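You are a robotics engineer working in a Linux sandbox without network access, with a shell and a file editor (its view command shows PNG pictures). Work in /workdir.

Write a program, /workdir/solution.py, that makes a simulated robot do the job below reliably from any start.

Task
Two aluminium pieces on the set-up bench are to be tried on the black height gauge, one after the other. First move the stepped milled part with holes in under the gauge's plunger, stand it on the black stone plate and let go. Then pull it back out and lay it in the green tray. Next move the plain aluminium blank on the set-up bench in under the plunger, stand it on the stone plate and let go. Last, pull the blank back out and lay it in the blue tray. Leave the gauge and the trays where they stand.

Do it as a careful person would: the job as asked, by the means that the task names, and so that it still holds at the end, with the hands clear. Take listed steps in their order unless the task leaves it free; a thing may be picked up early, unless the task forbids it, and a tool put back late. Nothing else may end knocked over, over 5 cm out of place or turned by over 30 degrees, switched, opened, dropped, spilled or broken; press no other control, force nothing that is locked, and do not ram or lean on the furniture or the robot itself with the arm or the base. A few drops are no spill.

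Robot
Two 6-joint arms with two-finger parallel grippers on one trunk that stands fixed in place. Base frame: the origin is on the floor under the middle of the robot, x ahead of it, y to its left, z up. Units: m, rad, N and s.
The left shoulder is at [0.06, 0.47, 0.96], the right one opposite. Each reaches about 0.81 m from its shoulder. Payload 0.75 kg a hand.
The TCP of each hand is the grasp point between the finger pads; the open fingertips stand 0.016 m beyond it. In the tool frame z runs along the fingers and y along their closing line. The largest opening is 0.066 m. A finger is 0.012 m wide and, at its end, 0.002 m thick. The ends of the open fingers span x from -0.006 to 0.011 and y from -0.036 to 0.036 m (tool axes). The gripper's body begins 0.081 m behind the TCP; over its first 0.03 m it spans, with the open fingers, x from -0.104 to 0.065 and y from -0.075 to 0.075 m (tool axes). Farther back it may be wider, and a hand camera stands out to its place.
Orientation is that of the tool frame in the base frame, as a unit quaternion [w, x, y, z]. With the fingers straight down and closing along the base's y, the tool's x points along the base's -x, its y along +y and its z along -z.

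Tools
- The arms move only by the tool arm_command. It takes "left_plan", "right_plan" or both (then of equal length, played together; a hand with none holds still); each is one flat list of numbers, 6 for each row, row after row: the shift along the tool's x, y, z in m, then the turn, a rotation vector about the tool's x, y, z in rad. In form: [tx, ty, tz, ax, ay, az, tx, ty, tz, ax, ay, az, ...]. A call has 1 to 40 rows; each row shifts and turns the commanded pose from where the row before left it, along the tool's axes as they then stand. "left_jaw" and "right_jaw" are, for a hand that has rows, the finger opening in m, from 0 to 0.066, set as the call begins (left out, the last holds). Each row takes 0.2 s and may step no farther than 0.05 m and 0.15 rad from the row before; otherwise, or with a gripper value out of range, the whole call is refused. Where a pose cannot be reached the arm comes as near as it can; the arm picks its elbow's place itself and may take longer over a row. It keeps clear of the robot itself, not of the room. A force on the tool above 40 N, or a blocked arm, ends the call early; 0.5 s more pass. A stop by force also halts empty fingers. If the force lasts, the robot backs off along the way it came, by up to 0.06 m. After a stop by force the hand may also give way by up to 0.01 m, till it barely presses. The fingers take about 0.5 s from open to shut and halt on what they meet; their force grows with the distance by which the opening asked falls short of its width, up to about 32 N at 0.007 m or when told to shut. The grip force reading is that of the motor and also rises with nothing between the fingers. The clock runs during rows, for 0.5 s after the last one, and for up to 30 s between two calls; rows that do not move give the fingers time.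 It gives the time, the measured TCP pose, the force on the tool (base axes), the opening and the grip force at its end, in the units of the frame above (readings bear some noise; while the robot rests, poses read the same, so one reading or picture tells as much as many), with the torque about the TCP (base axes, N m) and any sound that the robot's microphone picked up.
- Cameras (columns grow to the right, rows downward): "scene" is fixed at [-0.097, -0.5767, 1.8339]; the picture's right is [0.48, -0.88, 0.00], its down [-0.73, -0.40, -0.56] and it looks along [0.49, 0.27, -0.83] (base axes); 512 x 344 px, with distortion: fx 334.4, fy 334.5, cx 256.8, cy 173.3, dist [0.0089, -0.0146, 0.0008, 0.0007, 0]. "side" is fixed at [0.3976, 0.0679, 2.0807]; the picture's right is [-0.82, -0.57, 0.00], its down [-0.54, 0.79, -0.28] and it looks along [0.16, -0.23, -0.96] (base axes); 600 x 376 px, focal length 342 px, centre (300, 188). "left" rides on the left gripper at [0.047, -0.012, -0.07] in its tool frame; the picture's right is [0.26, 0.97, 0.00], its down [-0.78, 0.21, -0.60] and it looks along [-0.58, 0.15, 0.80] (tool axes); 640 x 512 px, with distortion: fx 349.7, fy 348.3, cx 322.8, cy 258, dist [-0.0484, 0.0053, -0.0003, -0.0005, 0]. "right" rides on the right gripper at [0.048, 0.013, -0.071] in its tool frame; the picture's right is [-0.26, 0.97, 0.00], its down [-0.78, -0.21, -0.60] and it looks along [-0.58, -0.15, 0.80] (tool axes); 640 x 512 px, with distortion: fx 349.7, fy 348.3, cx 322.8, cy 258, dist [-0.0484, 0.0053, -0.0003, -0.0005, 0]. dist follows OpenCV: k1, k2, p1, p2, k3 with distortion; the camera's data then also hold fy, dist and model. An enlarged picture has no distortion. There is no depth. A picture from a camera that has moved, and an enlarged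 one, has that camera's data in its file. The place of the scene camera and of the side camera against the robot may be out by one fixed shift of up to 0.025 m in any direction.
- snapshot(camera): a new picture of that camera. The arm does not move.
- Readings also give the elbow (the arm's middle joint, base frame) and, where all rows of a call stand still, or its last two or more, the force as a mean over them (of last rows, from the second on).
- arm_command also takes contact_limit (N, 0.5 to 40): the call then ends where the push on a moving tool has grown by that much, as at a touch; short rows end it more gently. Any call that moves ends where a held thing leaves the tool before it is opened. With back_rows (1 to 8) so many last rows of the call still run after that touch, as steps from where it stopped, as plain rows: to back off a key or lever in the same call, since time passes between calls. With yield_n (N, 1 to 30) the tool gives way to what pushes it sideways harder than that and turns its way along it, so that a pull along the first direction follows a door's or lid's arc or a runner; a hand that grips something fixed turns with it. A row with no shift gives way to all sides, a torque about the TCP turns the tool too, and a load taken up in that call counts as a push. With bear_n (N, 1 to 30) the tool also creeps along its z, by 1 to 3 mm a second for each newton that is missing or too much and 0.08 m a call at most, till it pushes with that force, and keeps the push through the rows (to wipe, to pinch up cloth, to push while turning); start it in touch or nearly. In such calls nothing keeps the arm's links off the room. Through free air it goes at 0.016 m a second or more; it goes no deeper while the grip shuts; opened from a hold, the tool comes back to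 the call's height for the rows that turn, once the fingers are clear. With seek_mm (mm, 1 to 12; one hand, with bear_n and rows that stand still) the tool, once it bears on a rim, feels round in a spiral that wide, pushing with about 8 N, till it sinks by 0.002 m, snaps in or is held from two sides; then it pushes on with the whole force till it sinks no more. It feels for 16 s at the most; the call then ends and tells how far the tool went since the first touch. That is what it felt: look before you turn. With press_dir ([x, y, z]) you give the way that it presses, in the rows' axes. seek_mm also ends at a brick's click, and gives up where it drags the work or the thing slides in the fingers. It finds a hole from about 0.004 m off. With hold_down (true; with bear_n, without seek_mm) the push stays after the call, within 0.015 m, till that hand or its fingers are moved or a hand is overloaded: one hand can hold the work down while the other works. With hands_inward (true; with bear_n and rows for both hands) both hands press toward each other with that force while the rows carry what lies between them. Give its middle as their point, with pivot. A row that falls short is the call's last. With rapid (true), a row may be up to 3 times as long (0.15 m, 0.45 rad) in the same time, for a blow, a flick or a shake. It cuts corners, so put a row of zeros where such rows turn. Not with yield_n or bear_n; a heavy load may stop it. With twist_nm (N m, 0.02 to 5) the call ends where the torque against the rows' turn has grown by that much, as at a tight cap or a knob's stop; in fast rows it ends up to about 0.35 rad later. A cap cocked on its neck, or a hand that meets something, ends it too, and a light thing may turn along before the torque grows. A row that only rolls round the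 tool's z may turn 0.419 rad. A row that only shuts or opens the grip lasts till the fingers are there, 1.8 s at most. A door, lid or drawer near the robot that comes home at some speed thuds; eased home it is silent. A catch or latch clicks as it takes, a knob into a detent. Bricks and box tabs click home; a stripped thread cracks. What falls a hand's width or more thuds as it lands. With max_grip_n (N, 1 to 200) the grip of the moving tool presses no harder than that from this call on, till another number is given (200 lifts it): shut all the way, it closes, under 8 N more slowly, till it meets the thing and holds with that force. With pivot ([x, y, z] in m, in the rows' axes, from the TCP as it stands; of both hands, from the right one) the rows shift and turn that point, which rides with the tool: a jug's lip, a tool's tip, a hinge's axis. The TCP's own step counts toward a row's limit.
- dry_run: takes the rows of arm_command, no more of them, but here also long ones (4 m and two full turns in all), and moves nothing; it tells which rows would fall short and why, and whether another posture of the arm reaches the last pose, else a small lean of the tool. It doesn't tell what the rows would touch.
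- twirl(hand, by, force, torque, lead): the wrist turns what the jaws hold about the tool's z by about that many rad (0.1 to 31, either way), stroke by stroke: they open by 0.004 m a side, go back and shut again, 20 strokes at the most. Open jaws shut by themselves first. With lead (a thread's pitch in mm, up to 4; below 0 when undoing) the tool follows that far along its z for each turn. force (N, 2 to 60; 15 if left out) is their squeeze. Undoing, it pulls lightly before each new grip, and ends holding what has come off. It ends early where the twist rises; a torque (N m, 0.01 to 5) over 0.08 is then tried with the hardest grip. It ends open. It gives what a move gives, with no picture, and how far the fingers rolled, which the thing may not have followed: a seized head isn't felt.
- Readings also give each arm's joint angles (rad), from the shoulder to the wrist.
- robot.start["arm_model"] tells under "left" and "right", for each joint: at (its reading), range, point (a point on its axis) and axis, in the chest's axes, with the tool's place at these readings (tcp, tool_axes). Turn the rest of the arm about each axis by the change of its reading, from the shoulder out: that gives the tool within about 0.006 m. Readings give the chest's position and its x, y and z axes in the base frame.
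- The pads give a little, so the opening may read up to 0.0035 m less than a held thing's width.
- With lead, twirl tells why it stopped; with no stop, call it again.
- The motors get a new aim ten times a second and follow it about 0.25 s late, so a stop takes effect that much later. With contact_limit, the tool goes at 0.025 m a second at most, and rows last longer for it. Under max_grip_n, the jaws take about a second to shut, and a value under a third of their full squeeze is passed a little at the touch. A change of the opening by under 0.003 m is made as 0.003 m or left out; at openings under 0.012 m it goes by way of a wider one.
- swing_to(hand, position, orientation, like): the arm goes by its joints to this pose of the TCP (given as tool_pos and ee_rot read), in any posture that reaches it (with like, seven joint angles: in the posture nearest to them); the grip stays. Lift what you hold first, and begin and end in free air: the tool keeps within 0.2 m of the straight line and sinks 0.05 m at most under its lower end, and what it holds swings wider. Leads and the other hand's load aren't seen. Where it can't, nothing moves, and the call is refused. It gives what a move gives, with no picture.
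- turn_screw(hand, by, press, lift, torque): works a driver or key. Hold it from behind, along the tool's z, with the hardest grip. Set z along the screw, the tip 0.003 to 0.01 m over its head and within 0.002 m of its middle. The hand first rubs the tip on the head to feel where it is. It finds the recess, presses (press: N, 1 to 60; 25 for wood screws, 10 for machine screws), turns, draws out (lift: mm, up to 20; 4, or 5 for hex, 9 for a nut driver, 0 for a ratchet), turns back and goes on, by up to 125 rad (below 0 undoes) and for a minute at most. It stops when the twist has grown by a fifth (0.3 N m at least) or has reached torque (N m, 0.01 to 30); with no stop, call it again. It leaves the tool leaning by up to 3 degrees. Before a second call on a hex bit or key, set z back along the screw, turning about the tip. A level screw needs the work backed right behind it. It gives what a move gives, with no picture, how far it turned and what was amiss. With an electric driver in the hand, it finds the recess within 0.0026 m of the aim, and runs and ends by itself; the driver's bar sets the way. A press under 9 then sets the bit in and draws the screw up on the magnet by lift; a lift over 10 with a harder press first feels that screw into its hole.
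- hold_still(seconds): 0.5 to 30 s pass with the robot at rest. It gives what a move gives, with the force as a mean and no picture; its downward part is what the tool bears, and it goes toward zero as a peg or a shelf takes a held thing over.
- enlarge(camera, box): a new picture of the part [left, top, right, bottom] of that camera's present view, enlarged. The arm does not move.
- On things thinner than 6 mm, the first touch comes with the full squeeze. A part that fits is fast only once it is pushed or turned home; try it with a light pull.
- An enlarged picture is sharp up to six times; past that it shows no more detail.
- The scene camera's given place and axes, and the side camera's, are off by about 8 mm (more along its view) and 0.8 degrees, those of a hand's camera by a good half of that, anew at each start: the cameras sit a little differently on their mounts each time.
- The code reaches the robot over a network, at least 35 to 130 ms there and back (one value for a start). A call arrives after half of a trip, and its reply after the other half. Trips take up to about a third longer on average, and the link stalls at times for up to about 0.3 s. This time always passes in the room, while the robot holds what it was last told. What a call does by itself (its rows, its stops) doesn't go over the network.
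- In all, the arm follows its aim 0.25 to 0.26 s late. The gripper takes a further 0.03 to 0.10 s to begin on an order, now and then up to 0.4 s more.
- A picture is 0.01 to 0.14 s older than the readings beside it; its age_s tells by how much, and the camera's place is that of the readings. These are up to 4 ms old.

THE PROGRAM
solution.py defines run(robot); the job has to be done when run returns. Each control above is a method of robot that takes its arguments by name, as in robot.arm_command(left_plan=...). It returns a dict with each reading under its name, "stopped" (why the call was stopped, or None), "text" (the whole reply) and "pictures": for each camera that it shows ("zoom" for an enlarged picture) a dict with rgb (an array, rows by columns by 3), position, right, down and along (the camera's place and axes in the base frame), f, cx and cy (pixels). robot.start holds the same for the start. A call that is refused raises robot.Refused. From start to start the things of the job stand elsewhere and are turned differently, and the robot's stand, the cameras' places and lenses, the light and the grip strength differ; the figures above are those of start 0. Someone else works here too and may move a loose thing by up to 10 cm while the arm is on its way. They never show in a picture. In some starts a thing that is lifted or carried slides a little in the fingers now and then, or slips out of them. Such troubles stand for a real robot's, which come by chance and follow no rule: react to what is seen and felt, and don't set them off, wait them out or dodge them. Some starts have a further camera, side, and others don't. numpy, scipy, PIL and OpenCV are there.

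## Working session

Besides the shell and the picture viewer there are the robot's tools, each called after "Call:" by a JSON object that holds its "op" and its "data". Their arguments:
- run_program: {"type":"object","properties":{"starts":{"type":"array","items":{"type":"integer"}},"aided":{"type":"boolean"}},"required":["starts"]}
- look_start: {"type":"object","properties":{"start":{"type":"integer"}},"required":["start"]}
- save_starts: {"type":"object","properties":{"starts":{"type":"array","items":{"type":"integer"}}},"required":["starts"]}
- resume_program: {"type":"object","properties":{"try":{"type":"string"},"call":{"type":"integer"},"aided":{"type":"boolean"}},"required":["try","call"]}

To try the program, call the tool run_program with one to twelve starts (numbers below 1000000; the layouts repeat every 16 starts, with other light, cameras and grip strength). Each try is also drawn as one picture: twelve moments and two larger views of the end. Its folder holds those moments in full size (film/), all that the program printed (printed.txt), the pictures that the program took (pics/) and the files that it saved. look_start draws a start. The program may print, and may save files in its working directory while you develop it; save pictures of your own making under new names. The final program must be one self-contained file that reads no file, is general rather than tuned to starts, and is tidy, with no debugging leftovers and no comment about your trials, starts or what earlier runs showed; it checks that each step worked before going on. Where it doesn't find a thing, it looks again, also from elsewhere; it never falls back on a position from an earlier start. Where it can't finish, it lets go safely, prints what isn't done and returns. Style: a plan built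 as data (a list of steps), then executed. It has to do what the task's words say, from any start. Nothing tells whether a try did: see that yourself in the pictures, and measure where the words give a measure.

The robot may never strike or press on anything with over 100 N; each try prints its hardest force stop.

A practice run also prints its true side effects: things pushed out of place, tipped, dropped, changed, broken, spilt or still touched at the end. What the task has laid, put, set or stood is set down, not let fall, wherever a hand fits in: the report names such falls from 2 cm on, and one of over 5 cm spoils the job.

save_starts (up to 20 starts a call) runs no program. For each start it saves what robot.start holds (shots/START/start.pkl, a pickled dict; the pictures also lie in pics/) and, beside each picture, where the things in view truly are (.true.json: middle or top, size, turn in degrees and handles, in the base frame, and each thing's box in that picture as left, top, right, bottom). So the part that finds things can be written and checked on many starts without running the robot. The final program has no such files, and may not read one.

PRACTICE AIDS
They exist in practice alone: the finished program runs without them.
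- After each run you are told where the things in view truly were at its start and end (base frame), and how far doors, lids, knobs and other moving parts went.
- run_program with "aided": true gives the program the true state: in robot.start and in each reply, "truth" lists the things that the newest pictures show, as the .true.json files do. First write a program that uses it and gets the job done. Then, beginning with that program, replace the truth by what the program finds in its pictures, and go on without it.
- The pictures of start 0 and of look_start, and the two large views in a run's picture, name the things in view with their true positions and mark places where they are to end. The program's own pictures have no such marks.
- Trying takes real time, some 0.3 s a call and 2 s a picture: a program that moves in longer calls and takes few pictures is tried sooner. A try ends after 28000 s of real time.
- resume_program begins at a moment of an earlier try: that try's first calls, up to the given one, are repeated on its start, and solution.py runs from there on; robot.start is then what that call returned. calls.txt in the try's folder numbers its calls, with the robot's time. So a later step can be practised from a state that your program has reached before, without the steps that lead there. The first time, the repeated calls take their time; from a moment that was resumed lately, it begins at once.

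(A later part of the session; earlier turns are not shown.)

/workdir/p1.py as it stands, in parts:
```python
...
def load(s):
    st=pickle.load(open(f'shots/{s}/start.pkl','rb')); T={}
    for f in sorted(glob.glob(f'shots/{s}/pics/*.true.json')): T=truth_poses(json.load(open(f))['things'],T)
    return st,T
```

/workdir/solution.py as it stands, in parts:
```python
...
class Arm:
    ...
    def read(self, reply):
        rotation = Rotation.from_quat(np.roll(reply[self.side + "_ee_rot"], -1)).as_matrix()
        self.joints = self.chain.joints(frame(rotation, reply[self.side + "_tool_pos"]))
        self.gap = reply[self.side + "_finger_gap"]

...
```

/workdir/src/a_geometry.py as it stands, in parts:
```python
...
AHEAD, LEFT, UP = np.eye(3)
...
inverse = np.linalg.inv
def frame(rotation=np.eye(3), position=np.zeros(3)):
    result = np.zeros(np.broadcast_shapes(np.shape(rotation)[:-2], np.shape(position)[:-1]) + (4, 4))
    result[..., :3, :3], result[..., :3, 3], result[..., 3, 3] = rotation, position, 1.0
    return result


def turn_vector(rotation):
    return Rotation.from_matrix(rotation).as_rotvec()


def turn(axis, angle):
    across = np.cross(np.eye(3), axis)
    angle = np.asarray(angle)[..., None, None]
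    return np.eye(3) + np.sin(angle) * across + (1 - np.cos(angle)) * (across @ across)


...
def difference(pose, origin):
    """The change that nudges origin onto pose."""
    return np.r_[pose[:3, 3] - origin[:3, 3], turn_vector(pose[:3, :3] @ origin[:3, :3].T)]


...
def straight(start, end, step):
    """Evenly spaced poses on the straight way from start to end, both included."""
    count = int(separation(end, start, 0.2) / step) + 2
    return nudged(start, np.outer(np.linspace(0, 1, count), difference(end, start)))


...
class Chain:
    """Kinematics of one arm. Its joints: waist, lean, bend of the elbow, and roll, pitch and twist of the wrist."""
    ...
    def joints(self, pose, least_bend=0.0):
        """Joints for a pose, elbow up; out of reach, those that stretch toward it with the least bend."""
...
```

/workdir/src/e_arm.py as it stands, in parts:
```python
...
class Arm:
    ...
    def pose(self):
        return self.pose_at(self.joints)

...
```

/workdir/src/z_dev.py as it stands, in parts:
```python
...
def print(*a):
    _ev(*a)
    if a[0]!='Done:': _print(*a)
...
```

```bash
cd /workdir; cat show.py; ls runs/013_start24/pics | head -60; sed -n 74,82p runs/013_start24/calls.txt | cut -c1-200; cut -c1-250 runs/013_start22/ev.txt
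```

```text
import cv2,sys,glob,numpy as np
# show.py run cols width idx...
run=glob.glob(f'runs/{sys.argv[1]}*')[0]; cols=int(sys.argv[2]); w=int(sys.argv[3])
ims=[]
for a in sys.argv[4:]:
    for f in sorted(glob.glob(f'{run}/pics/{int(a):03d}_*.png') if a.isdigit() else glob.glob(f'{run}/{a}')):
        im=cv2.imread(f)
        if f.endswith(('_left.png','_right.png')): im=im[::-1,::-1]
        h=int(w*.8); k=min(w/im.shape[1],h/im.shape[0]); im=cv2.resize(im,None,fx=k,fy=k,interpolation=cv2.INTER_AREA if k<1 else cv2.INTER_CUBIC)
        o=np.zeros((h,w,3),np.uint8); o[:im.shape[0],:im.shape[1]]=im[:h,:w]
        cv2.putText(o,f.split('/')[-1][:-4],(4,16),0,.55,(0,255,255),1); ims.append(o)
while len(ims)%cols: ims.append(ims[0]*0)
cv2.imwrite('v/a.png',np.vstack([np.hstack(ims[i:i+cols]) for i in range(0,len(ims),cols)]))
000_left.json
000_left.png
000_right.json
000_right.png
000_scene.json
000_scene.png
000_side.json
000_side.png
010_zoom.json
010_zoom.png
011_zoom.json
011_zoom.png
012_zoom.json
012_zoom.png
013_zoom.json
013_zoom.png
014_zoom.json
014_zoom.png
015_zoom.json
015_zoom.png
016_zoom.json
016_zoom.png
017_zoom.json
017_zoom.png
018_zoom.json
018_zoom.png
019_zoom.json
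019_zoom.png
021_zoom.json
021_zoom.png
022_zoom.json
022_zoom.png
023_zoom.json
023_zoom.png
024_zoom.json
024_zoom.png
025_zoom.json
025_zoom.png
027_zoom.json
027_zoom.png
030_right.json
030_right.png
035_right.json
035_right.png
037_right.json
037_right.png
040_right.json
040_right.png
044_right.json
044_right.png
048_right.json
048_right.png
077_right.json
077_right.png
082_left.json
082_left.png
085_left.json
085_left.png
087_left.json
087_left.png
74 197.3 s arm_command
75 206.1 s arm_command
76 206.2 s snapshot
77 212.9 s arm_command
78 215.9 s arm_command
79 216.1 s snapshot
80 223.9 s arm_command
81 224.0 s snapshot
82 230.9 s arm_command
[6] Done: bring the arms to rest
[7] found blue tray q0.93 scene  
[8] found gauge q0.82 scene est 0,0;-0 
[12] found green tray q0.87 scene est -20,381;-5 
[12] found milled part q0.71 scene est -14,-279;90 true -10,-275;-90 z0.854 tilt0
[12] found blank q0.77 scene est -69,-505;-88 true -64,-498;-88 z0.850 tilt0
[12] Done: find the gauge, the trays and the pieces
[14]   see r gauge q0.79 jump 32,3,15   
[16]   see r gauge q0.75 jump 1,-0,-2   
[18]   see r milled q0.68 jump -0,-5,-3 est -11,-279;-90 true -10,-275;-90 z0.854 tilt0 
[20]     settle r 0 err -0,-0,-4 bend 0.58 pitch 1.30 F -26,-4,2
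[21]   see r milled q0.62 jump 4,2,1 est -10,-279;-90 true -10,-275;-90 z0.854 tilt0 
[26]     settle r 4 err -1,-0,-3 bend 0.53 pitch 1.30 F -10,-1,2
[28]     settle r 1 err 0,-0,1 bend 0.43 pitch 1.27 F 4,0,4
[29]    jaw r 27 32.9
[29] TAKE milled part Cr c18 d30/30 h-7 b5 to -55,-40;60
[30]     settle r 0 err 0,1,1 bend 0.38 pitch 1.30 F 29,5,-7
[31] STOP t: 76.3 left_tool_pos: [0.3584, 0.4724, 1.108] left_ee_rot: [0.129, -0.001, 0.992, -0.006] left_wrist_force: [-0.5, -1.5, -1.9] left_ft_torque: [0.02, -0.21, 0.01] left_finger_gap: 0.0661 left_gripper_force: 0.1 left_joint angles: [-0.019, 
[32] Setback: the right arm was held up: stopped in row 5 (right hand): the force on the tool passed its limit at 40 N (the readings are from after the stop); the commanded pose is now the measured one
[34]    jaw r 65 0.1
[38]   see r milled q0.68 jump 11,1,0 est -9,-276;84 true -8,-273;83 z0.854 tilt0 
[41]     settle r 1 err 1,-1,3 bend 0.72 pitch 1.16 F 6,1,-7
[42]   see r milled q0.71 jump 1,1,0 est -9,-277;83 true -8,-273;83 z0.854 tilt0 
[43]     settle r 0 err -0,-1,-2 bend 0.72 pitch 1.13 F -24,-7,2
[48]     settle r 4 err -1,-1,-3 bend 0.62 pitch 1.10 F -14,-4,3
[49]    jaw r 27 33.1
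[49] TAKE milled part Cr c17 d35/30 h-7 b6 to -52,-43;60
[51]     settle r 1 err -1,0,-1 bend 0.58 pitch 1.14 F 14,4,-8
[57]     settle r 1 err -1,-1,-1 bend 0.44 pitch 0.52 F 5,6,4
[59]    jaw r 66 0.1
[63]   see r milled q0.66 jump -1,8,1 est -50,-44;55 true -49,-44;54 z0.890 tilt0 
[63] Done: stand the milled part on the stone plate
[67]   see l gauge q0.81 jump 7,17,2   
[69]   see l gauge q0.84 jump -0,-0,-1   
[71]   see l gauge q0.83 jump 0,0,-0   
[73]     settle l 0 err -0,-1,-1 bend 1.02 pitch 0.52 F -17,13,-3
[74]   see l gauge q0.81 jump 0,-1,-1   
[75]     settle l 0 err -0,-0,-0 bend 0.94 pitch 0.50 F -18,14,-3
[76]     settle l 0 err 0,-0,-1 bend 0.71 pitch 0.47 F -19,15,-3
[77]    jaw l 24 12.5
[80]     settle l 2 err 1,1,-0 bend 0.61 pitch 0.48 F 4,0,-9
[83]   see r milled q0.69 jump -0,0,-0 est -50,-44;55 true -49,-44;54 z0.890 tilt0 plunger 0.0296
[86]     settle r 1 err 3,-2,0 bend 1.12 pitch 0.37 F -13,-12,4
[87]   see r milled q0.49 jump -1,1,-0 est -50,-43;55 true -49,-44;54 z0.890 tilt0 plunger 0.0337
[89]     settle r 1 err -0,1,1 bend 1.05 pitch 0.36 F -14,-13,6
[90]     settle r 0 err -0,-0,-1 bend 0.83 pitch 0.33 F -13,-13,7
[91]    jaw r 28 13.1
[91] TAKE milled part Sr c14 d18/18 h0 b22 to -11,-14;50
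[95]     settle r 1 err 0,0,2 bend 0.27 pitch 0.34 F 18,10,-9
[97]    jaw r 66 0.1
[102]    jaw l 66 0.0
[108]   see r milled q0.66 jump -3,-1,1 est -7,-21;47 true -5,-21;49 z0.890 tilt0 plunger 0.008
[112]   see l gauge q0.81 jump 0,1,0   plunger 0.008
[114]     settle l 0 err -1,2,3 bend 1.03 pitch 0.51 F -17,14,-3
[115]   see l gauge q0.87 jump 1,-0,-1   plunger 0.008
[118]     settle l 2 err 0,1,1 bend 0.97 pitch 0.51 F 18,-17,-2
[121]     settle l 2 err 1,-0,-1 bend 0.73 pitch 0.46 F -11,10,1
[122]    jaw l 24 12.9
[127]     settle l 4 err 0,0,-2 bend 0.66 pitch 0.47 F 7,-4,-7
[130]   see r milled q0.65 jump -0,1,-1 est -7,-21;48 true -5,-21;49 z0.890 tilt0 plunger 0.0344
[133]     settle r 1 err -1,-1,-0 bend 0.86 pitch 0.19 F -9,-9,9
[134]   see r milled q0.66 jump -1,-0,-1 est -7,-21;48 true -5,-21;49 z0.890 tilt0 plunger 0.0368
[135]     settle r 0 err -0,2,-0 bend 0.75 pitch 0.20 F -11,-8,9
[140]     settle r 4 err -0,-1,1 bend 0.37 pitch 0.27 F 22,14,-11
[141]    jaw r 28 11.6
[141] TAKE milled part Sr c16 d18/19 h0 b22 to -11,-14;50
[143]     settle r 1 err 0,-0,2 bend 0.31 pitch 0.33 F -18,-10,5
[145]    jaw r 66 0.0
[150]    jaw l 66 0.0
[156]   see r milled q0.57 jump 1,-1,2 est -6,-18;48 true -4,-17;49 z0.890 tilt0 plunger 0.008
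[156] Done: move the milled part in under the plunger and let go
[160]   see l milled q0.55 jump -0,-0,1 est -6,-17;49 true -4,-17;49 z0.890 tilt0 plunger 0.008
[162]     settle l 0 err -1,1,2 bend 1.16 pitch 0.19 F -14,8,6
[163]   see l milled q0.70 jump -1,-0,-0 est -6,-18;49 true -4,-17;49 z0.890 tilt0 plunger 0.008
[164]     settle l 0 err 0,-1,0 bend 1.09 pitch 0.20 F -13,7,6
[167]     settle l 2 err -1,-1,1 bend 0.90 pitch 0.22 F 22,-9,-9
[168]    jaw l 54 13.3
[168] TAKE milled part Sl c5 d28/28 h-90 b5 to -44,38;38
[171]     settle l 0 err 1,-0,1 bend 1.21 pitch 0.43 F 19,-9,-1
[173]    jaw l 66 0.0
[177]   see l milled q0.71 jump -2,-1,0 est -42,38;39 true -40,38;38 z0.890 tilt0 
[177] Done: pull the milled part back out
[179]   see l green  q0.98 jump 1,3,1   
[181]   see l milled q0.67 jump -0,0,-0 est -42,38;39 true -40,38;38 z0.890 tilt0 
[183]     settle l 0 err 1,2,3 bend 1.27 pitch 0.46 F -15,8,2
[184]   see l milled q0.66 jump 0,-0,0 est -42,38;39 true -40,38;38 z0.890 tilt0 
[186]     settle l 1 err 0,0,0 bend 1.22 pitch 0.46 F 2,0,-8
[189]     settle l 2 err 0,-0,-0 bend 1.09 pitch 0.45 F 4,-3,6
[190]    jaw l 54 33.1
[190] TAKE milled part Cl c2 d35/35 h-90 b0 to -26,379;41
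[192]     settle l 1 err -0,-1,2 bend 1.05 pitch 0.50 F 2,-2,-11
[199]     settle l 1 err -1,-0,-0 bend 1.22 pitch 0.94 F 15,2,-10
[201]    jaw l 66 0.1
[205]   see l milled q0.71 jump 2,-3,1 est -24,380;40 true -16,378;39 z0.854 tilt0 
[205] Done: lay the milled part in the green tray
[208]   see r blank q0.74 jump 2,1,-3 est -60,-505;-87 true -62,-498;-88 z0.850 tilt0 
[212]     settle r 1 err 1,0,-1 bend 0.76 pitch 1.64 F -23,4,2
[213]   see r blank q0.84 jump 1,2,-2 est -61,-505;-87 true -62,-498;-88 z0.850 tilt0 
[214]     settle r 0 err -0,-2,0 bend 0.79 pitch 1.61 F 27,-7,-4
[218]     settle r 3 err 0,-1,0 bend 0.85 pitch 1.53 F 20,-2,-7
[219]    jaw r 51 33.0
[219] TAKE blank Cr c16 d30/30 h-7 b0 to -52,-43;60
[221]     settle r 1 err -2,-2,-1 bend 0.84 pitch 1.56 F 7,-1,-12
[232]     settle r 4 err 1,1,1 bend 0.37 pitch 0.56 F -2,-1,-10
[234]    jaw r 65 0.0
[238]   see r blank q0.87 jump 2,5,2 est -51,-41;57 true -50,-40;57 z0.890 tilt0 
[238] Done: stand the blank on the stone plate
[242]   see l gauge q0.86 jump 0,0,-0   
[244]     settle l 0 err 0,-0,1 bend 1.02 pitch 0.53 F -17,13,-3
[245]   see l gauge q0.89 jump 1,-1,-0   
[247]     settle l 1 err 0,-1,-1 bend 0.97 pitch 0.51 F -2,1,-4
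[248]     settle l 0 err -1,0,-1 bend 0.74 pitch 0.47 F -19,14,-2
[249]    jaw l 24 12.3
[251]     settle l 1 err 1,0,-3 bend 0.65 pitch 0.49 F 9,-12,-4
[254]   see r blank q0.88 jump 0,0,0 est -50,-41;57 true -50,-40;57 z0.890 tilt0 plunger 0.0267
[257]     settle r 1 err -1,-0,-1 bend 1.06 pitch 0.43 F 4,2,4
[258]   see r blank q0.54 jump -1,-1,0 est -50,-41;57 true -50,-40;57 z0.890 tilt0 plunger 0.0285
[260]     settle r 1 err -0,-0,-1 bend 0.99 pitch 0.42 F 4,2,4
[261]     settle r 0 err 0,-0,-0 bend 0.73 pitch 0.38 F -15,-13,7
[262]    jaw r 50 13.2
[262] TAKE blank Sr c15 d16/16 h0 b11 to -15,-18;50
[269]     settle r 4 err -1,1,3 bend 0.27 pitch 0.30 F -14,-2,11
[271]    jaw r 66 0.1
[276]    jaw l 66 0.1
[282]   see r blank q0.71 jump -5,-13,1 est -10,-26;52 true -10,-27;52 z0.890 tilt0 plunger 0.01
[282] Done: move the blank in under the plunger and let go
[284]   see r blank q0.68 jump -0,-0,0 est -10,-26;52 true -10,-27;52 z0.890 tilt0 plunger 0.01
[287]     settle r 1 err 1,1,-3 bend 0.82 pitch 0.29 F 14,10,-10
[288]   see r blank q0.56 jump -1,0,-1 est -9,-27;52 true -10,-27;52 z0.890 tilt0 plunger 0.01
[290]     settle r 1 err 0,-0,1 bend 0.73 pitch 0.29 F 4,2,-7
[295]     settle r 4 err 2,-1,3 bend 0.33 pitch 0.35 F -10,-6,4
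[296]    jaw r 50 11.9
[296] TAKE blank Sr c5 d18/18 h0 b16 to -44,-42;60
[298]     settle r 0 err 1,1,0 bend 0.67 pitch 0.45 F 21,16,-9
[300]    jaw r 66 0.0
[304]   see r blank q0.85 jump 4,1,0 est -43,-38;60 true -43,-38;60 z0.890 tilt0 
[304] Done: pull the blank back out
[306]   see r blue t q0.98 jump 0,-0,0   
[308]   see r blank q0.86 jump -0,0,1 est -43,-38;60 true -43,-38;60 z0.890 tilt0 
[311]     settle r 1 err -0,-0,-1 bend 0.79 pitch 0.41 F 23,17,-4
[312]   see r blank q0.83 jump -1,0,0 est -43,-38;60 true -43,-38;60 z0.890 tilt0 
[313]     settle r 0 err 0,1,0 bend 0.69 pitch 0.44 F -22,-18,-0
[314]     settle r 0 err -1,1,-0 bend 0.36 pitch 0.55 F -16,-14,3
[315]    jaw r 51 32.8
[315] TAKE blank Cr c3 d30/30 h-7 b5 to 22,-228;60
[316] STOP t: 994.5 left_tool_pos: [0.3604, 0.4707, 1.115] left_ee_rot: [0.137, -0.003, 0.991, 0.0] left_wrist_force: [0.6, 0.6, 0.2] left_ft_torque: [-0.03, 0.01, 0.02] left_finger_gap: 0.0661 left_gripper_force: 0.1 left_joint angles: [-0.002, -0.3
[317] Setback: the right arm was held up: stopped in row 9 (right hand): the force on the tool passed its limit at 40 N (the readings are from after the stop); the commanded pose is now the measured one
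[319]    jaw r 66 0.1
[323]   see r blue t q0.99 jump -0,-1,0   
[325]   see r blank q0.87 jump 0,-0,0 est -51,-41;57 true -51,-40;57 z0.890 tilt0 
[329]     settle r 2 err -1,1,-2 bend 0.80 pitch 0.48 F -12,-9,2
[330]   see r blank q0.79 jump -0,0,-0 est -51,-41;57 true -51,-40;57 z0.890 tilt0 
[331]     settle r 0 err 1,1,-2 bend 0.71 pitch 0.49 F -22,-16,-1
[332]     settle r 0 err 1,-1,-0 bend 0.40 pitch 0.59 F -25,-20,1
[333]    jaw r 50 33.2
[333] TAKE blank Cr c2 d30/30 h0 b6 to 22,-228;60
[336] STOP t: 1045.2 left_tool_pos: [0.3604, 0.4707, 1.1149] left_ee_rot: [0.137, -0.003, 0.991, 0.0] left_wrist_force: [-0.5, -0.5, 0.2] left_ft_torque: [0.01, 0.02, -0.02] left_finger_gap: 0.0661 left_gripper_force: 0.0 left_joint angles: [-0.002, 
[337] Setback: the right arm was held up: stopped in row 6 (right hand): the force on the tool passed its limit at 40 N (the readings are from after the stop); the commanded pose is now the measured one
[339]    jaw r 66 0.2
[343]   see r blue t q0.99 jump 0,-1,1   
[345]   see r blank q0.87 jump -1,-1,1 est -50,-44;58 true -49,-44;57 z0.890 tilt0 
[348]     settle r 1 err 1,-1,0 bend 0.81 pitch 0.48 F -20,-14,1
[349]   see r blank q0.89 jump -0,0,-0 est -50,-44;58 true -49,-44;57 z0.890 tilt0 
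[350]     settle r 0 err -1,1,-0 bend 0.73 pitch 0.50 F -20,-16,0
[351]     settle r 0 err -0,-1,0 bend 0.43 pitch 0.58 F -25,-21,1
[352]    jaw r 50 33.3
[352] TAKE blank Cr c2 d30/30 h0 b6 to 22,-229;60
[354] STOP t: 1092.9 left_tool_pos: [0.3604, 0.4707, 1.1148] left_ee_rot: [0.137, -0.003, 0.991, 0.0] left_wrist_force: [0.6, -0.4, 0.4] left_ft_torque: [-0.04, 0.03, 0.02] left_finger_gap: 0.0661 left_gripper_force: 0.0 left_joint angles: [-0.002, -
[355] Setback: the right arm was held up: stopped in row 5 (right hand): the force on the tool passed its limit at 40 N (the readings are from after the stop); the commanded pose is now the measured one
[357]    jaw r 66 0.1
[361]   see r blue t q0.99 jump 0,-1,1   
[363]   see r blank q0.89 jump 0,-0,0 est -49,-48;58 true -48,-47;58 z0.890 tilt0 
[365]     settle r 0 err 2,3,2 bend 0.79 pitch 0.50 F -20,-16,0
[366]   see r blank q0.86 jump -1,-0,-0 est -48,-48;58 true -48,-47;58 z0.890 tilt0 
[368]     settle r 1 err -1,1,0 bend 0.73 pitch 0.51 F -22,-16,1
[369]     settle r 0 err 1,-0,1 bend 0.41 pitch 0.60 F -22,-17,1
[370]    jaw r 50 33.0
[370] TAKE blank Cr c2 d30/30 h0 b6 to 22,-229;60
[374] STOP t: 1143.0 left_tool_pos: [0.3604, 0.4707, 1.1148] left_ee_rot: [0.137, -0.003, 0.991, 0.0] left_wrist_force: [0.5, -0.5, -0.1] left_ft_torque: [0.0, 0.01, -0.04] left_finger_gap: 0.0661 left_gripper_force: 0.0 left_joint angles: [-0.002, -
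[375] Setback: the right arm was held up: stopped in row 5 (right hand): the force on the tool passed its limit at 40 N (the readings are from after the stop); the commanded pose is now the measured one
[377]    jaw r 66 0.1
[381]   see r blue t q0.99 jump 0,-1,1   
[383]   see r blank q0.88 jump -0,-1,0 est -48,-51;58 true -48,-50;58 z0.890 tilt0 
[386]     settle r 1 err 1,-0,-0 bend 0.77 pitch 0.51 F -19,-14,0
[387]   see r blank q0.91 jump -1,-0,-0 est -48,-51;58 true -48,-50;58 z0.890 tilt0 
[389]     settle r 1 err 1,1,0 bend 0.69 pitch 0.52 F -21,-17,1
[390]     settle r 0 err -0,1,1 bend 0.37 pitch 0.61 F -26,-21,0
[391]    jaw r 50 33.4
[391] TAKE blank Cr c2 d30/30 h0 b0 to 22,-229;60
[393] STOP t: 1192.5 left_tool_pos: [0.3604, 0.4707, 1.1148] left_ee_rot: [0.137, -0.003, 0.991, 0.0] left_wrist_force: [-0.2, 0.2, 0.6] left_ft_torque: [0.02, 0.01, 0.01] left_finger_gap: 0.0661 left_gripper_force: 0.1 left_joint angles: [-0.002, -0
[394] Setback: the right arm was held up: stopped in row 3 (right hand): the force on the tool passed its limit at 40 N (the readings are from after the stop); the commanded pose is now the measured one
[396]    jaw r 66 0.0
[400] Not done: lay the blank in the blue tray
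```

```bash
cd /workdir; cat dev.py | head -50; cat > f1.py <<'E'
from dev import *
import pickle,glob
def trace(run):
    start,calls=pickle.load(open(run+'/calls.pkl','rb'))
    out=[]
    ch={s:Chain(start['arm_model'][s],np.array(start['chest position'])) for s in('left','right')}
    meas=lambda r,s: frame(Rotation.from_quat(np.roll(r[s+'_ee_rot'],-1)).as_matrix(),r[s+'_tool_pos'])
    aim={s:meas(start,s) for s in ch}; last={s:ch[s].joints(aim[s]) for s in ch}
    for i,(n,k,r) in enumerate(calls):
        if n=='swing_to':
            aim[k['hand']]=frame(Rotation.from_quat(np.roll(k['orientation'],-1)).as_matrix(),k['position'])
        if n=='arm_command':
            for s in ch:
                if s+'_plan' in k:
                    for row in np.reshape(k[s+'_plan'],(-1,6)):
                        aim[s]=aim[s]@frame(Rotation.from_rotvec(row[3:]).as_matrix(),row[:3])
                    if r['stopped']: aim[s]=meas(r,s)
                    q=ch[s].joints(meas(r,s))
                    out.append(dict(i=i+1,s=s,q=q,dq=q-last[s],qc=ch[s].joints(aim[s]),F=np.array(r[s+'_wrist_force']),T=np.array(r[s+'_ft_torque']),gap=r[s+'_finger_gap'],stop=r['stopped'],ch=ch[s],rows=len(k[s+'_plan'])//6,run=run))
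                    last[s]=q
    return out
def jac(ch,q):
    P=ch.pose(q); return np.column_stack([difference(ch.pose(q+d),P) for d in np.eye(6)*1e-6])/1e-6
if __name__=='__main__':
    D=[d for r in sorted(glob.glob('runs/01[23]*')) for d in trace(r) if not d['stop']]
    np.set_printoptions(precision=2,suppress=True,linewidth=200)
    tau=np.array([jac(d['ch'],d['q']).T@np.r_[d['F'],d['T']] for d in D]); e=np.array([d['qc']-d['q'] for d in D]); q=np.array([d['q'] for d in D])
    for lo,hi in((1.0,3),(.7,1.0),(.5,.7),(.2,.5)):
        m=(q[:,2]>lo)&(q[:,2]<hi)&(q[:,4]>.4)
        print('bend',lo,hi,m.sum())
        for j in range(6):
            A=np.c_[e[m,j],np.ones(m.sum())]; c=np.linalg.lstsq(A,tau[m,j],rcond=None)[0]
            print('  j',j,c,'res %.2f'%np.std(A@c-tau[m,j]),'range',np.percentile(tau[m,j],[2,50,98]))
E
python3 f1.py
```

```text
import pickle,glob,time,json,sys
for f in sorted(glob.glob('src/[a-w]_*.py')): exec(compile(open(f).read(),f,'exec'))
np.set_printoptions(precision=1,suppress=True,linewidth=200)
D=np.radians
turn_z=lambda a: turn(UP,a)
def truth_poses(tr,T=None):
    T={} if T is None else T
    for t in tr or []:
        n=t['name']
        if n in('milled part','aluminium blank'): T[n.split()[-1] if n[0]=='a' else 'milled']=frame(turn_z(D(t['yaw']+90)),t['centre'][:2]+[t['foot_top_z'][0]])
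        elif n=='gauge plate': T['gauge']=frame(turn_z(D(t['yaw']+90)),t['top'][:2]+[.85])
        elif 'tray' in n and 'top' in t and n.split()[0] in('blue','green'): T[n.split()[0]]=frame(turn_z(D(t['yaw'])),t['top'][:2]+[.85])
    return T
def bodies(T):
    B=dict(milled=milled_part(),blank=blank(),gauge=Gauge(),blue=Tray('blue',2),green=Tray('green',1))
    for k in B: B[k].pose=T.get(k)
    return B
def overlay(view,camera,items,text='',k=1,flip=False,gamma=.7):
    im=(255*(np.clip(view.image[:,:,::-1],0,255)/255)**gamma).astype(np.uint8); im[view.free<.5]=im[view.free<.5]//2+np.uint8([0,0,50])
    im=cv2.resize(im,None,fx=k,fy=k,interpolation=cv2.INTER_CUBIC)
    for b in items:
        _,pts,px,n,l,d=shown_edges(view,camera,items,b)
        if len(px)==0: continue
        m,c=view.nearest_edges(px,n,2)
        for u,mm,cc in zip(px,m,c): cv2.circle(im,tuple(int(v*16) for v in (u+.5)*k-.5),20,(0,255,0) if abs(mm)<1.6 and cc>.2 else (0,0,255),-1,cv2.LINE_AA,4)
    if flip: im=im[::-1,::-1].copy()
    cv2.putText(im,text,(4,18),0,.6,(0,255,255),2); return im
def sheet(ims,cols,w=480,name='v/a.png'):
    h=int(w*max(i.shape[0]/i.shape[1] for i in ims)); out=[]
    for im in ims:
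        k=w/im.shape[1]; im=cv2.resize(im,(w,min(h,int(im.shape[0]*k))),interpolation=cv2.INTER_AREA); o=np.zeros((h,w,3),np.uint8); o[:im.shape[0]]=im; out.append(o)
    while len(out)%cols: out.append(out[0]*0)
    cv2.imwrite(name,np.vstack([np.hstack(out[i:i+cols]) for i in range(0,len(out),cols)]))
def entries(run):
    L=pickle.load(open(glob.glob(f'runs/{run}*')[0]+'/log.pkl','rb')); T=truth_poses(L[0][1]['truth'])
    for l in L:
        if l[0] in('hand','zoom'): T=truth_poses(l[-1],dict(T)); yield l,T
RUNS=sorted(r.split('/')[1] for r in glob.glob('runs/009*')+glob.glob('runs/01[01]*'))Traceback (most recent call last):
  File "/workdir/f1.py", line 25, in <module>
    D=[d for r in sorted(glob.glob('runs/01[23]*')) for d in trace(r) if not d['stop']]
                                                             ~~~~~^^^
  File "/workdir/f1.py", line 4, in trace
    start,calls=pickle.load(open(run+'/calls.pkl','rb'))
                            ~~~~^^^^^^^^^^^^^^^^^^^^^^^
FileNotFoundError: [Errno 2] No such file or directory: 'runs/012_start10/calls.pkl'
```

```bash
cd /workdir; sed -i "s#glob.glob('runs/01\[23\]\*')#glob.glob('runs/013*')#" f1.py; python3 f1.py
```

```text
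bend 1.0 3 143
  j 0 [11.57  0.03] res 1.30 range [-3.37  0.1   2.37]
  j 1 [-105.67   -1.42] res 1.60 range [-3.67  0.96  5.21]
  j 2 [-241.04   -1.81] res 1.78 range [-4.58  1.32  5.68]
  j 3 [-7.12 -0.03] res 0.40 range [-0.72 -0.03  0.67]
  j 4 [-73.8   -0.08] res 1.88 range [-3.96 -0.14  3.44]
  j 5 [ 0.71 -0.01] res 0.06 range [-0.11  0.    0.09]
bend 0.7 1.0 161
  j 0 [78.9  -0.03] res 1.86 range [-4.24 -0.25  4.  ]
  j 1 [-86.22  -0.84] res 2.15 range [-3.71  1.25  6.43]
  j 2 [-165.15   -0.41] res 2.71 range [-5.01  1.38  6.57]
  j 3 [-8.57 -0.1 ] res 0.45 range [-1.43 -0.07  0.74]
  j 4 [8.95 0.84] res 2.90 range [-4.96  1.73  4.76]
  j 5 [ 0.86 -0.  ] res 0.06 range [-0.1   0.    0.13]
bend 0.5 0.7 70
  j 0 [65.55  0.17] res 2.25 range [-4.73  0.24  4.36]
  j 1 [-92.45  -1.21] res 2.54 range [-5.55  1.27  7.16]
  j 2 [-211.16   -0.91] res 2.81 range [-5.13  1.44  6.34]
  j 3 [-16.    -0.11] res 0.31 range [-0.87 -0.13  0.52]
  j 4 [26.87  0.71] res 3.25 range [-6.14  0.63  5.37]
  j 5 [-3.81 -0.01] res 0.08 range [-0.24 -0.02  0.13]
bend 0.2 0.5 48
  j 0 [118.56   0.17] res 1.48 range [-2.07  0.33  3.8 ]
  j 1 [-134.25   -2.62] res 2.40 range [-4.19 -0.74 11.06]
  j 2 [-71.35   0.27] res 3.13 range [-4.35  0.21  6.  ]
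  j 3 [-9.81 -0.03] res 0.33 range [-0.68  0.04  0.47]
  j 4 [6.32 0.81] res 2.56 range [-5.28  0.17  5.53]
  j 5 [-0.24 -0.02] res 0.06 range [-0.15 -0.01  0.1 ]
```

```bash
cd /workdir; cat > f2.py <<'E'
from f1 import *
from scipy.optimize import least_squares
np.set_printoptions(precision=3,suppress=True,linewidth=200)
D=[d for r in sorted(glob.glob('runs/013*')) for d in trace(r) if not d['stop']]
J=np.array([jac(d['ch'],d['q']) for d in D]); e=np.array([d['qc']-d['q'] for d in D]); q=np.array([d['q'] for d in D]); F=np.array([d['F'] for d in D]); T=np.array([d['T'] for d in D]); dq=np.array([d['dq'] for d in D])
ok=np.abs(e).max(1)<.09; print(ok.sum(),len(ok))
print(np.percentile(e[ok],[2,25,50,75,98],axis=0))
def model(p,mode):
    tau=p[:6]*e+p[6:12]
    if mode==3:
        Jv=J[:,:3]; return np.linalg.solve(Jv@Jv.transpose(0,2,1)+p[12]**2*np.eye(3),(Jv@tau[...,None]))[...,0]
    W=np.diag(np.r_[[p[12]]*3,[p[13]]*3]**2)
    return np.linalg.solve(J@J.transpose(0,2,1)+W,(J@tau[...,None]))[:,:3,0]
for mode in(3,6):
    r=least_squares(lambda p:(model(p,mode)-F)[ok].ravel(),np.r_[[-100]*3,[-20]*3,np.zeros(6),.03,.03],loss='soft_l1',f_scale=2)
    print(mode,r.x,np.sqrt(np.mean(r.fun**2)),np.percentile(np.abs(r.fun),[50,90,99]))
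E
python3 f2.py
```

```text
497 499
[[-0.011 -0.065 -0.036 -0.029 -0.013 -0.02 ]
 [-0.003 -0.047 -0.018 -0.005 -0.004 -0.005]
 [ 0.    -0.011 -0.01   0.001  0.     0.001]
 [ 0.002 -0.004 -0.003  0.008  0.004  0.008]
 [ 0.005  0.005  0.01   0.021  0.016  0.033]]
3 [ -270.211  -212.931  -337.922  -475.663  -312.484 -3973.814    -0.222    -4.186    -2.592     1.094     0.329    -0.       -0.113     0.03 ] 6.907441009858288 [ 3.632 10.978 22.774]
6 [ -25.953 -168.827  -97.052   49.743   47.432  -16.208   -0.481   -3.304   -0.299    0.475   -0.278    0.527    0.046    0.085] 6.764336826435146 [ 3.188 10.443 24.043]
```

```bash
cd /workdir; cat > f3.py <<'E'
from f1 import *
D=[d for r in sorted(glob.glob('runs/013_start22*')) for d in trace(r)]
for d in D:
    if d['s']=='right' and (296<d['i']<337 or 20<d['i']<58):
        q=d['q']; R=turn(UP,-q[0])
        print(d['i'],d['rows'],'q',' '.join('%5.2f'%x for x in q[:5]),'dq',' '.join('%4.0f'%x for x in d['dq'][:5]*1e3),'e',' '.join('%4.0f'%x for x in (d['qc']-q)*1e3),'F',' '.join('%4.0f'%x for x in R@d['F']),'T',' '.join('%5.2f'%x for x in R@d['T']),'g%.0f'%(d['gap']*1e3),'STOP' if d['stop'] else '')
E
python3 f3.py
```

```text
22 8 q  0.17  1.24  0.52  0.88  1.30 dq   25   41  -69  -29    6 e    4   -4  -19    5    6   10 F  -31    0    1 T  0.09 -0.22 -0.22 g66 
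23 5 q  0.17  1.22  0.53  0.89  1.31 dq    3  -14   16   10    3 e    3  -51   -3   11    5    1 F   25   -0   -5 T -0.17 -0.19 -0.11 g66 
24 4 q  0.18  1.24  0.51  0.90  1.31 dq    0   12  -20    5    7 e    2   -9   -7    6   -2    1 F    1   -1    4 T -0.10  0.19  0.21 g66 
25 5 q  0.18  1.23  0.53  0.89  1.31 dq    1   -6   18   -4   -2 e    1  -49   -9    3    2    5 F   35   -2   -4 T  0.16  0.31  0.32 g66 
26 4 q  0.17  1.23  0.53  0.89  1.30 dq   -2    1    2   -4   -7 e   -3   -8  -15    5    4    2 F  -10    1    2 T  0.10 -0.15 -0.16 g66 
27 12 q  0.22  1.31  0.43  0.88  1.28 dq   48   78 -104   -7  -21 e    4   -4  -21    9   -4    6 F  -31   -2    3 T  0.00  0.25  0.37 g66 
28 4 q  0.22  1.31  0.43  0.89  1.27 dq   -0    1   -1    8  -12 e    4   -1  -26    6   -1    9 F    4   -1    4 T -0.02  0.30  0.35 g66 
29 4 q  0.22  1.31  0.43  0.90  1.26 dq    1    1    0    7   -5 e    3   -3  -26   -1    4   10 F   -7   -1    4 T  0.16 -0.08 -0.02 g27 
30 7 q  0.22  1.30  0.38  0.88  1.30 dq    1  -11  -46  -16   32 e    1  -61   -3   11   -5   -5 F   29   -2   -7 T  0.15  0.25  0.39 g27 
31 22 q  0.23  1.29  0.40  0.88  1.28 dq    4  -12   17   -3  -13 e    0    0    0    0    0    0 F    2    0   -1 T  0.12  0.02 -0.06 g27 STOP
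33 8 q  0.23  1.30  0.44  0.89  1.26 dq   -1   15   40   10  -26 e    1   11  -22    0    7    2 F    7   -2    9 T -0.13  0.33  0.36 g27 
34 4 q  0.23  1.33  0.42  0.89  1.27 dq   -0   25  -18   -3   10 e    1  -13   -4    4   -3   -0 F  -31   -1    2 T  0.08 -0.28 -0.32 g65 
35 15 q  0.19  1.24  0.51  0.89  1.28 dq  -42  -84   91    3   17 e   -3  -49   -6    8    4   -4 F   35    0   -5 T -0.11 -0.01 -0.04 g65 
36 12 q  0.12  1.17  0.59  0.89  1.34 dq  -65  -76   78    5   51 e   -3  -56    4    3    6   -3 F   25    1   -5 T -0.04 -0.27 -0.41 g65 
37 33 q  0.50  0.63  1.14 -0.17  0.92 dq  374 -543  549 -1064 -416 e    5  -45   -9   -3   -3    9 F   -1   -1   -9 T  0.09 -0.41  0.11 g65 
39 29 q  0.16  1.03  0.80  0.82  1.18 dq -339  410 -341  994  261 e   -3   -2  -26    7   14   -3 F  -25    1   -0 T -0.20 -0.18 -0.23 g65 
40 9 q  0.20  1.10  0.73  0.82  1.16 dq   39   61  -66   -3  -20 e    1   -8  -11    9   -5   -2 F  -25   -1    2 T -0.07  0.29  0.36 g65 
41 5 q  0.19  1.09  0.72  0.82  1.16 dq   -4   -9  -10    1   -2 e   -2  -53   -7   10   -6   -3 F    6    0   -7 T -0.06  0.03  0.10 g65 
43 6 q  0.21  1.11  0.72  0.83  1.13 dq   20   23   -3    5  -30 e    4  -12   -5    7  -11    3 F  -25   -2    2 T  0.04  0.30  0.38 g65 
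44 12 q  0.26  1.19  0.62  0.82  1.09 dq   49   80  -98   -5  -38 e    2   -7  -12    5   -5    1 F  -28   -1    4 T  0.20  0.27  0.30 g65 
45 4 q  0.26  1.20  0.61  0.82  1.10 dq    0    6   -7   -4    8 e   -4   -8  -11    1    3   -5 F   -2    1    3 T  0.16  0.09  0.01 g65 
46 5 q  0.26  1.19  0.61  0.81  1.09 dq    0   -5    0   -8   -9 e   -6  -50  -11    7    2   -6 F   22   -0   -6 T  0.11  0.36  0.30 g65 
47 5 q  0.26  1.19  0.61  0.82  1.10 dq   -5    2   -5    5    7 e   -3   -7   -7    8    3   -3 F  -16    1    2 T -0.21 -0.31 -0.29 g65 
48 4 q  0.26  1.20  0.62  0.82  1.10 dq    2    5    9    1    2 e    3  -10    0    7    0   -1 F  -14   -0    3 T -0.04 -0.20 -0.16 g65 
49 4 q  0.26  1.20  0.62  0.82  1.10 dq    0    1   -1    2    1 e    3  -11    1    5   -1   -1 F   -0   -0    3 T -0.06  0.04  0.14 g27 
50 7 q  0.26  1.18  0.58  0.79  1.14 dq    2  -15  -33  -28   35 e    1  -64   -3   11   -3   -5 F    6   -1   -9 T  0.06 -0.12 -0.15 g27 
51 5 q  0.26  1.18  0.58  0.79  1.14 dq   -1   -8   -4   -2    5 e   -3  -71   11   14   -8   -6 F   14    0   -8 T -0.12 -0.21 -0.13 g27 
52 16 q  0.39  1.10  0.73  0.82  0.89 dq  127  -75  145   37 -247 e    4  -60   -1    9   -4   -0 F   32   -2   -5 T -0.07  0.32  0.32 g27 
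53 18 q  0.52  1.09  0.74  0.77  0.69 dq  137   -8   12  -59 -199 e    1   -5  -28    4    4    7 F  -15   -0    2 T -0.05  0.34  0.33 g27 
54 17 q  0.63  1.14  0.59  0.55  0.62 dq  108   42 -146 -214  -79 e    3  -15  -13    1   -9    4 F  -29    0   -1 T  0.10  0.14  0.13 g27 
55 21 q  0.74  1.25  0.37  0.23  0.58 dq  106  114 -220 -317  -37 e    6  -22   -4   -9  -15   11 F  -34    0   -2 T -0.01  0.01  0.02 g27 
56 6 q  0.74  1.25  0.40  0.25  0.54 dq    7    2   23   17  -35 e    2  -22   17   10  -22  -15 F    5   -1    4 T -0.06  0.49  0.12 g27 
57 5 q  0.74  1.24  0.44  0.26  0.52 dq   -4   -8   39   13  -25 e   -2  -14   -5   -2  -10    1 F    8    1    4 T -0.10  0.48  0.11 g27 
297 37 q  0.68  1.26  0.55  1.09  0.38 dq  -24 -111  224  389   22 e    3  -45  -21  -34   12   38 F   24   -1  -11 T -0.21 -0.24 -0.43 g50 
298 22 q  0.67  1.20  0.67  1.25  0.45 dq  -10  -59  117  155   77 e    3  -52   -5  -18    8   20 F   27   -1   -9 T -0.14 -0.00 -0.31 g50 
299 5 q  0.67  1.19  0.67  1.25  0.45 dq   -0   -2    2   -1   -1 e    3    2   -7  -11    9   11 F  -11   -1    9 T -0.11 -0.03 -0.24 g50 
300 4 q  0.68  1.21  0.67  1.25  0.45 dq    2   14    0   -2   -1 e    2  -12   -8   -9   10   12 F   -7   -0    5 T -0.22 -0.13 -0.36 g66 
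301 27 q  0.66  1.08  0.89  1.42  0.47 dq  -15 -127  216  177   19 e   -2  -51   -3    4    4    2 F   23    2   -7 T -0.26 -0.05 -0.35 g66 
302 20 q  0.63  0.92  1.14  1.61  0.51 dq  -36 -158  256  191   39 e   -4  -48  -10  -22    8   30 F   19    1   -8 T -0.29  0.05 -0.37 g66 
303 30 q  0.79  0.84  0.78 -0.19  0.85 dq  166  -80 -364 -1809  345 e    4    2  -35   -2   19    7 F  -26   -1   -5 T  0.08 -0.40  0.09 g66 
305 14 q  0.54  0.81  0.84 -0.20  1.00 dq -256  -31   57   -4  150 e   -4    6  -38    2   18   -2 F  -24    0   -6 T -0.09 -0.41  0.07 g66 
307 15 q  0.79  0.87  0.73 -0.20  0.88 dq  256   57 -105   -1 -127 e    5   -4  -21   -1    4    3 F   -4   -0    2 T -0.01  0.42 -0.09 g66 
309 16 q  0.71  0.92  0.94  0.53  0.38 dq  -80   53  208  725 -499 e   -4   -6   -7    5    4   -1 F    1    0    4 T -0.02  0.13  0.09 g66 
310 14 q  0.72  1.03  0.78  0.45  0.40 dq    5  106 -159  -73   26 e    6   -3  -28  -26   10   33 F  -26    1    0 T  0.03 -0.40 -0.16 g66 
311 4 q  0.72  1.03  0.79  0.43  0.41 dq    6   -2    5  -19    4 e    5  -49  -10  -13    9   18 F   29   -2   -4 T  0.01  0.23  0.13 g66 
313 9 q  0.73  1.09  0.69  0.39  0.44 dq    4   58  -91  -41   26 e    1   -6  -21    6    6    2 F  -28    1   -0 T  0.04 -0.41 -0.14 g66 
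314 25 q  0.74  1.29  0.36  0.26  0.55 dq   12  202 -333 -133  110 e    3   -6  -24   -2    7    7 F  -22    0    3 T  0.05  0.50  0.14 g66 
315 4 q  0.74  1.29  0.36  0.27  0.54 dq   -1    2   -3    7   -1 e    4   -8  -21   -8    8   15 F  -29    1    2 T -0.15  0.06  0.02 g51 
316 13 q  0.74  1.28  0.35  0.21  0.62 dq    2  -15   -4  -52   71 e    0    0    0    0    0    0 F   -0    1   -0 T -0.14  0.02 -0.05 g50 STOP
318 5 q  0.74  1.27  0.36  0.21  0.61 dq    1   -3    3   -7   -1 e   -1   -4    1    2   -7   -1 F   -2    1    4 T -0.02  0.33  0.01 g50 
319 4 q  0.74  1.28  0.36  0.21  0.61 dq    0    5    3    5   -3 e   -1   -8   -2   -3   -3    2 F    3    1    5 T -0.09 -0.08 -0.02 g66 
320 32 q  0.73  1.10  0.65  0.28  0.52 dq   -9 -177  285   67  -88 e   -5  -50   -6   14   -3  -13 F   33   -1   -3 T -0.06  0.46  0.07 g66 
321 22 q  0.71  0.92  0.90  0.37  0.47 dq  -19 -183  257   95  -55 e   -3  -53    6   13  -10  -13 F   26    0   -2 T -0.09  0.00  0.03 g66 
322 19 q  0.53  0.81  0.83 -0.17  1.02 dq -181 -103  -73 -547  551 e   -1   -3  -16   -3   -1    7 F  -23   -0   -5 T  0.06 -0.44  0.10 g66 
324 14 q  0.80  0.84  0.79 -0.18  0.85 dq  267   23  -41  -11 -171 e    3  -11   -6    0  -12   -2 F  -23   -1   -2 T -0.09  0.38 -0.06 g66 
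326 18 q  0.68  0.92  0.95  0.72  0.46 dq -121   79  165  903 -393 e   -3   -8    2   13   -7  -13 F   -4    0    4 T  0.02  0.22  0.20 g66 
327 14 q  0.69  1.02  0.79  0.62  0.49 dq   13  101 -165  -95   38 e    5   -4  -12    2  -11    1 F  -25    1    1 T -0.03 -0.39 -0.24 g66 
328 5 q  0.69  1.02  0.81  0.64  0.48 dq    3    2   21   15  -16 e    4   -5   -2    3  -11   -1 F   -2   -1    5 T -0.01  0.37  0.26 g66 
329 4 q  0.70  1.02  0.80  0.62  0.48 dq    2    3  -10  -16   -0 e    2   -8  -11    8  -10   -8 F  -15    1    2 T -0.09 -0.07  0.00 g66 
331 9 q  0.70  1.08  0.71  0.59  0.49 dq    4   56  -85  -35   14 e    2  -10   -7    7   -8   -2 F  -27    2   -1 T  0.02 -0.37 -0.20 g66 
332 23 q  0.71  1.27  0.40  0.43  0.59 dq   13  191 -318 -155   95 e    6  -16    2   -1  -15    4 F  -32    2    1 T  0.04 -0.39 -0.14 g66 
333 4 q  0.71  1.27  0.40  0.44  0.58 dq    0   -3    7    8   -6 e    6  -13   -5   -9   -9   12 F   -1    1    4 T -0.10  0.57  0.17 g50 
334 7 q  0.72  1.27  0.39  0.39  0.61 dq    4    2  -18  -50   28 e    2  -71  -25   -0    4    5 F   14   -1  -12 T  0.04 -0.26 -0.12 g50 
335 6 q  0.72  1.28  0.35  0.37  0.64 dq   -3    7  -37  -14   34 e   -4  -90   -8   14  -12  -14 F    7    0  -15 T -0.02 -0.29 -0.14 g50 
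336 6 q  0.71  1.27  0.35  0.38  0.65 dq   -5   -3   -2    1    7 e    0    0    0    0    0    0 F   -5    0   -2 T  0.02 -0.39 -0.17 g50 STOP
```

```bash
cd /workdir; cat > mkx.py <<'E'
from f1 import *
D=[d for d in trace('runs/013_start22') if d['i']==315][0]
start,calls=pickle.load(open('runs/013_start22/calls.pkl','rb'))
m={k:np.array(v).tolist() for k,v in start['arm_model']['right'].items() if k in('point','tcp')}
src=open('src/a_geometry.py').read()+f'''
MODEL={m}
QC=np.array({D['qc'].tolist()})
def run(robot):
    ch=Chain(MODEL,np.array([0,0,.96])); S=dict(qc=QC.copy())
    def rd(r): return ch.joints(frame(Rotation.from_quat(np.roll(r['right_ee_rot'],-1)).as_matrix(),r['right_tool_pos']))
    S['q']=rd(robot.start)
    def go(tag,*qs):
        rows=[]
        for q in qs:
            a=ch.pose(S['qc']); 
            for p in straight(a,ch.pose(q),.028)[1:]:
                st=inverse(a)@p; a=p; rows+=list(np.r_[st[:3,3],turn_vector(st[:3,:3])])
            S['qc']=np.array(q)
        r=robot.arm_command(right_plan=[float(x) for x in rows]); q=rd(r)
        if r['stopped']: S['qc']=q.copy()
        F=turn(UP,-q[0])@r['right_wrist_force']
        print(tag,'q',' '.join('%.3f'%x for x in q[[1,2,4]]),'dq',' '.join('%4.0f'%x for x in (q-S['q'])[[1,2,4]]*1e3),'e',' '.join('%4.0f'%x for x in (S['qc']-q)[[1,2,4]]*1e3),'F %3.0f %3.0f'%(F[0],F[2]),'z %.0f'%(1e3*r['right_tool_pos'][2]),'STOP' if r['stopped'] else '')
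        S['q']=q
    def V(s=0,e=0,w=0,p=None): return np.array([w,s,e,0,-(s+e) if p is None else p,0])
    for k in range(4): go('lift',S['qc']+V(-.025,-.003,p=.01))
    b=S['qc'].copy(); go('waist',*[b+V(w=-.03*k) for k in range(1,9)])
    for k in range(8): go('relax',S['qc']+V(.01,0,p=0))
    for k in range(6): go('elbow',S['qc']+V(0,.01,p=0))
    for k in range(9): go('shoulder',S['qc']+V(-.012,0,p=0))
    for k in range(4): go('elbow back',S['qc']+V(0,-.008,p=0))
    for t in range(5):
        go('B',S['qc']+V(.045,.0,p=0),S['qc']+V(.045,.04,p=-.01),S['qc']+V(.045,.04,p=-.01))
        go('A',S['qc']+V(0,-.015,p=0),S['qc']+V(-.045,-.015,p=0),S['qc']+V(-.06,-.015,p=0),S['qc']+V(-.06,-.015,p=0))
'''
open('solution.py','w').write(src)
E
python3 mkx.py; sed -n 314,316p runs/013_start22/calls.txt
```

```text
314 990.5 s arm_command
315 992.1 s arm_command
316 994.5 s arm_command
```

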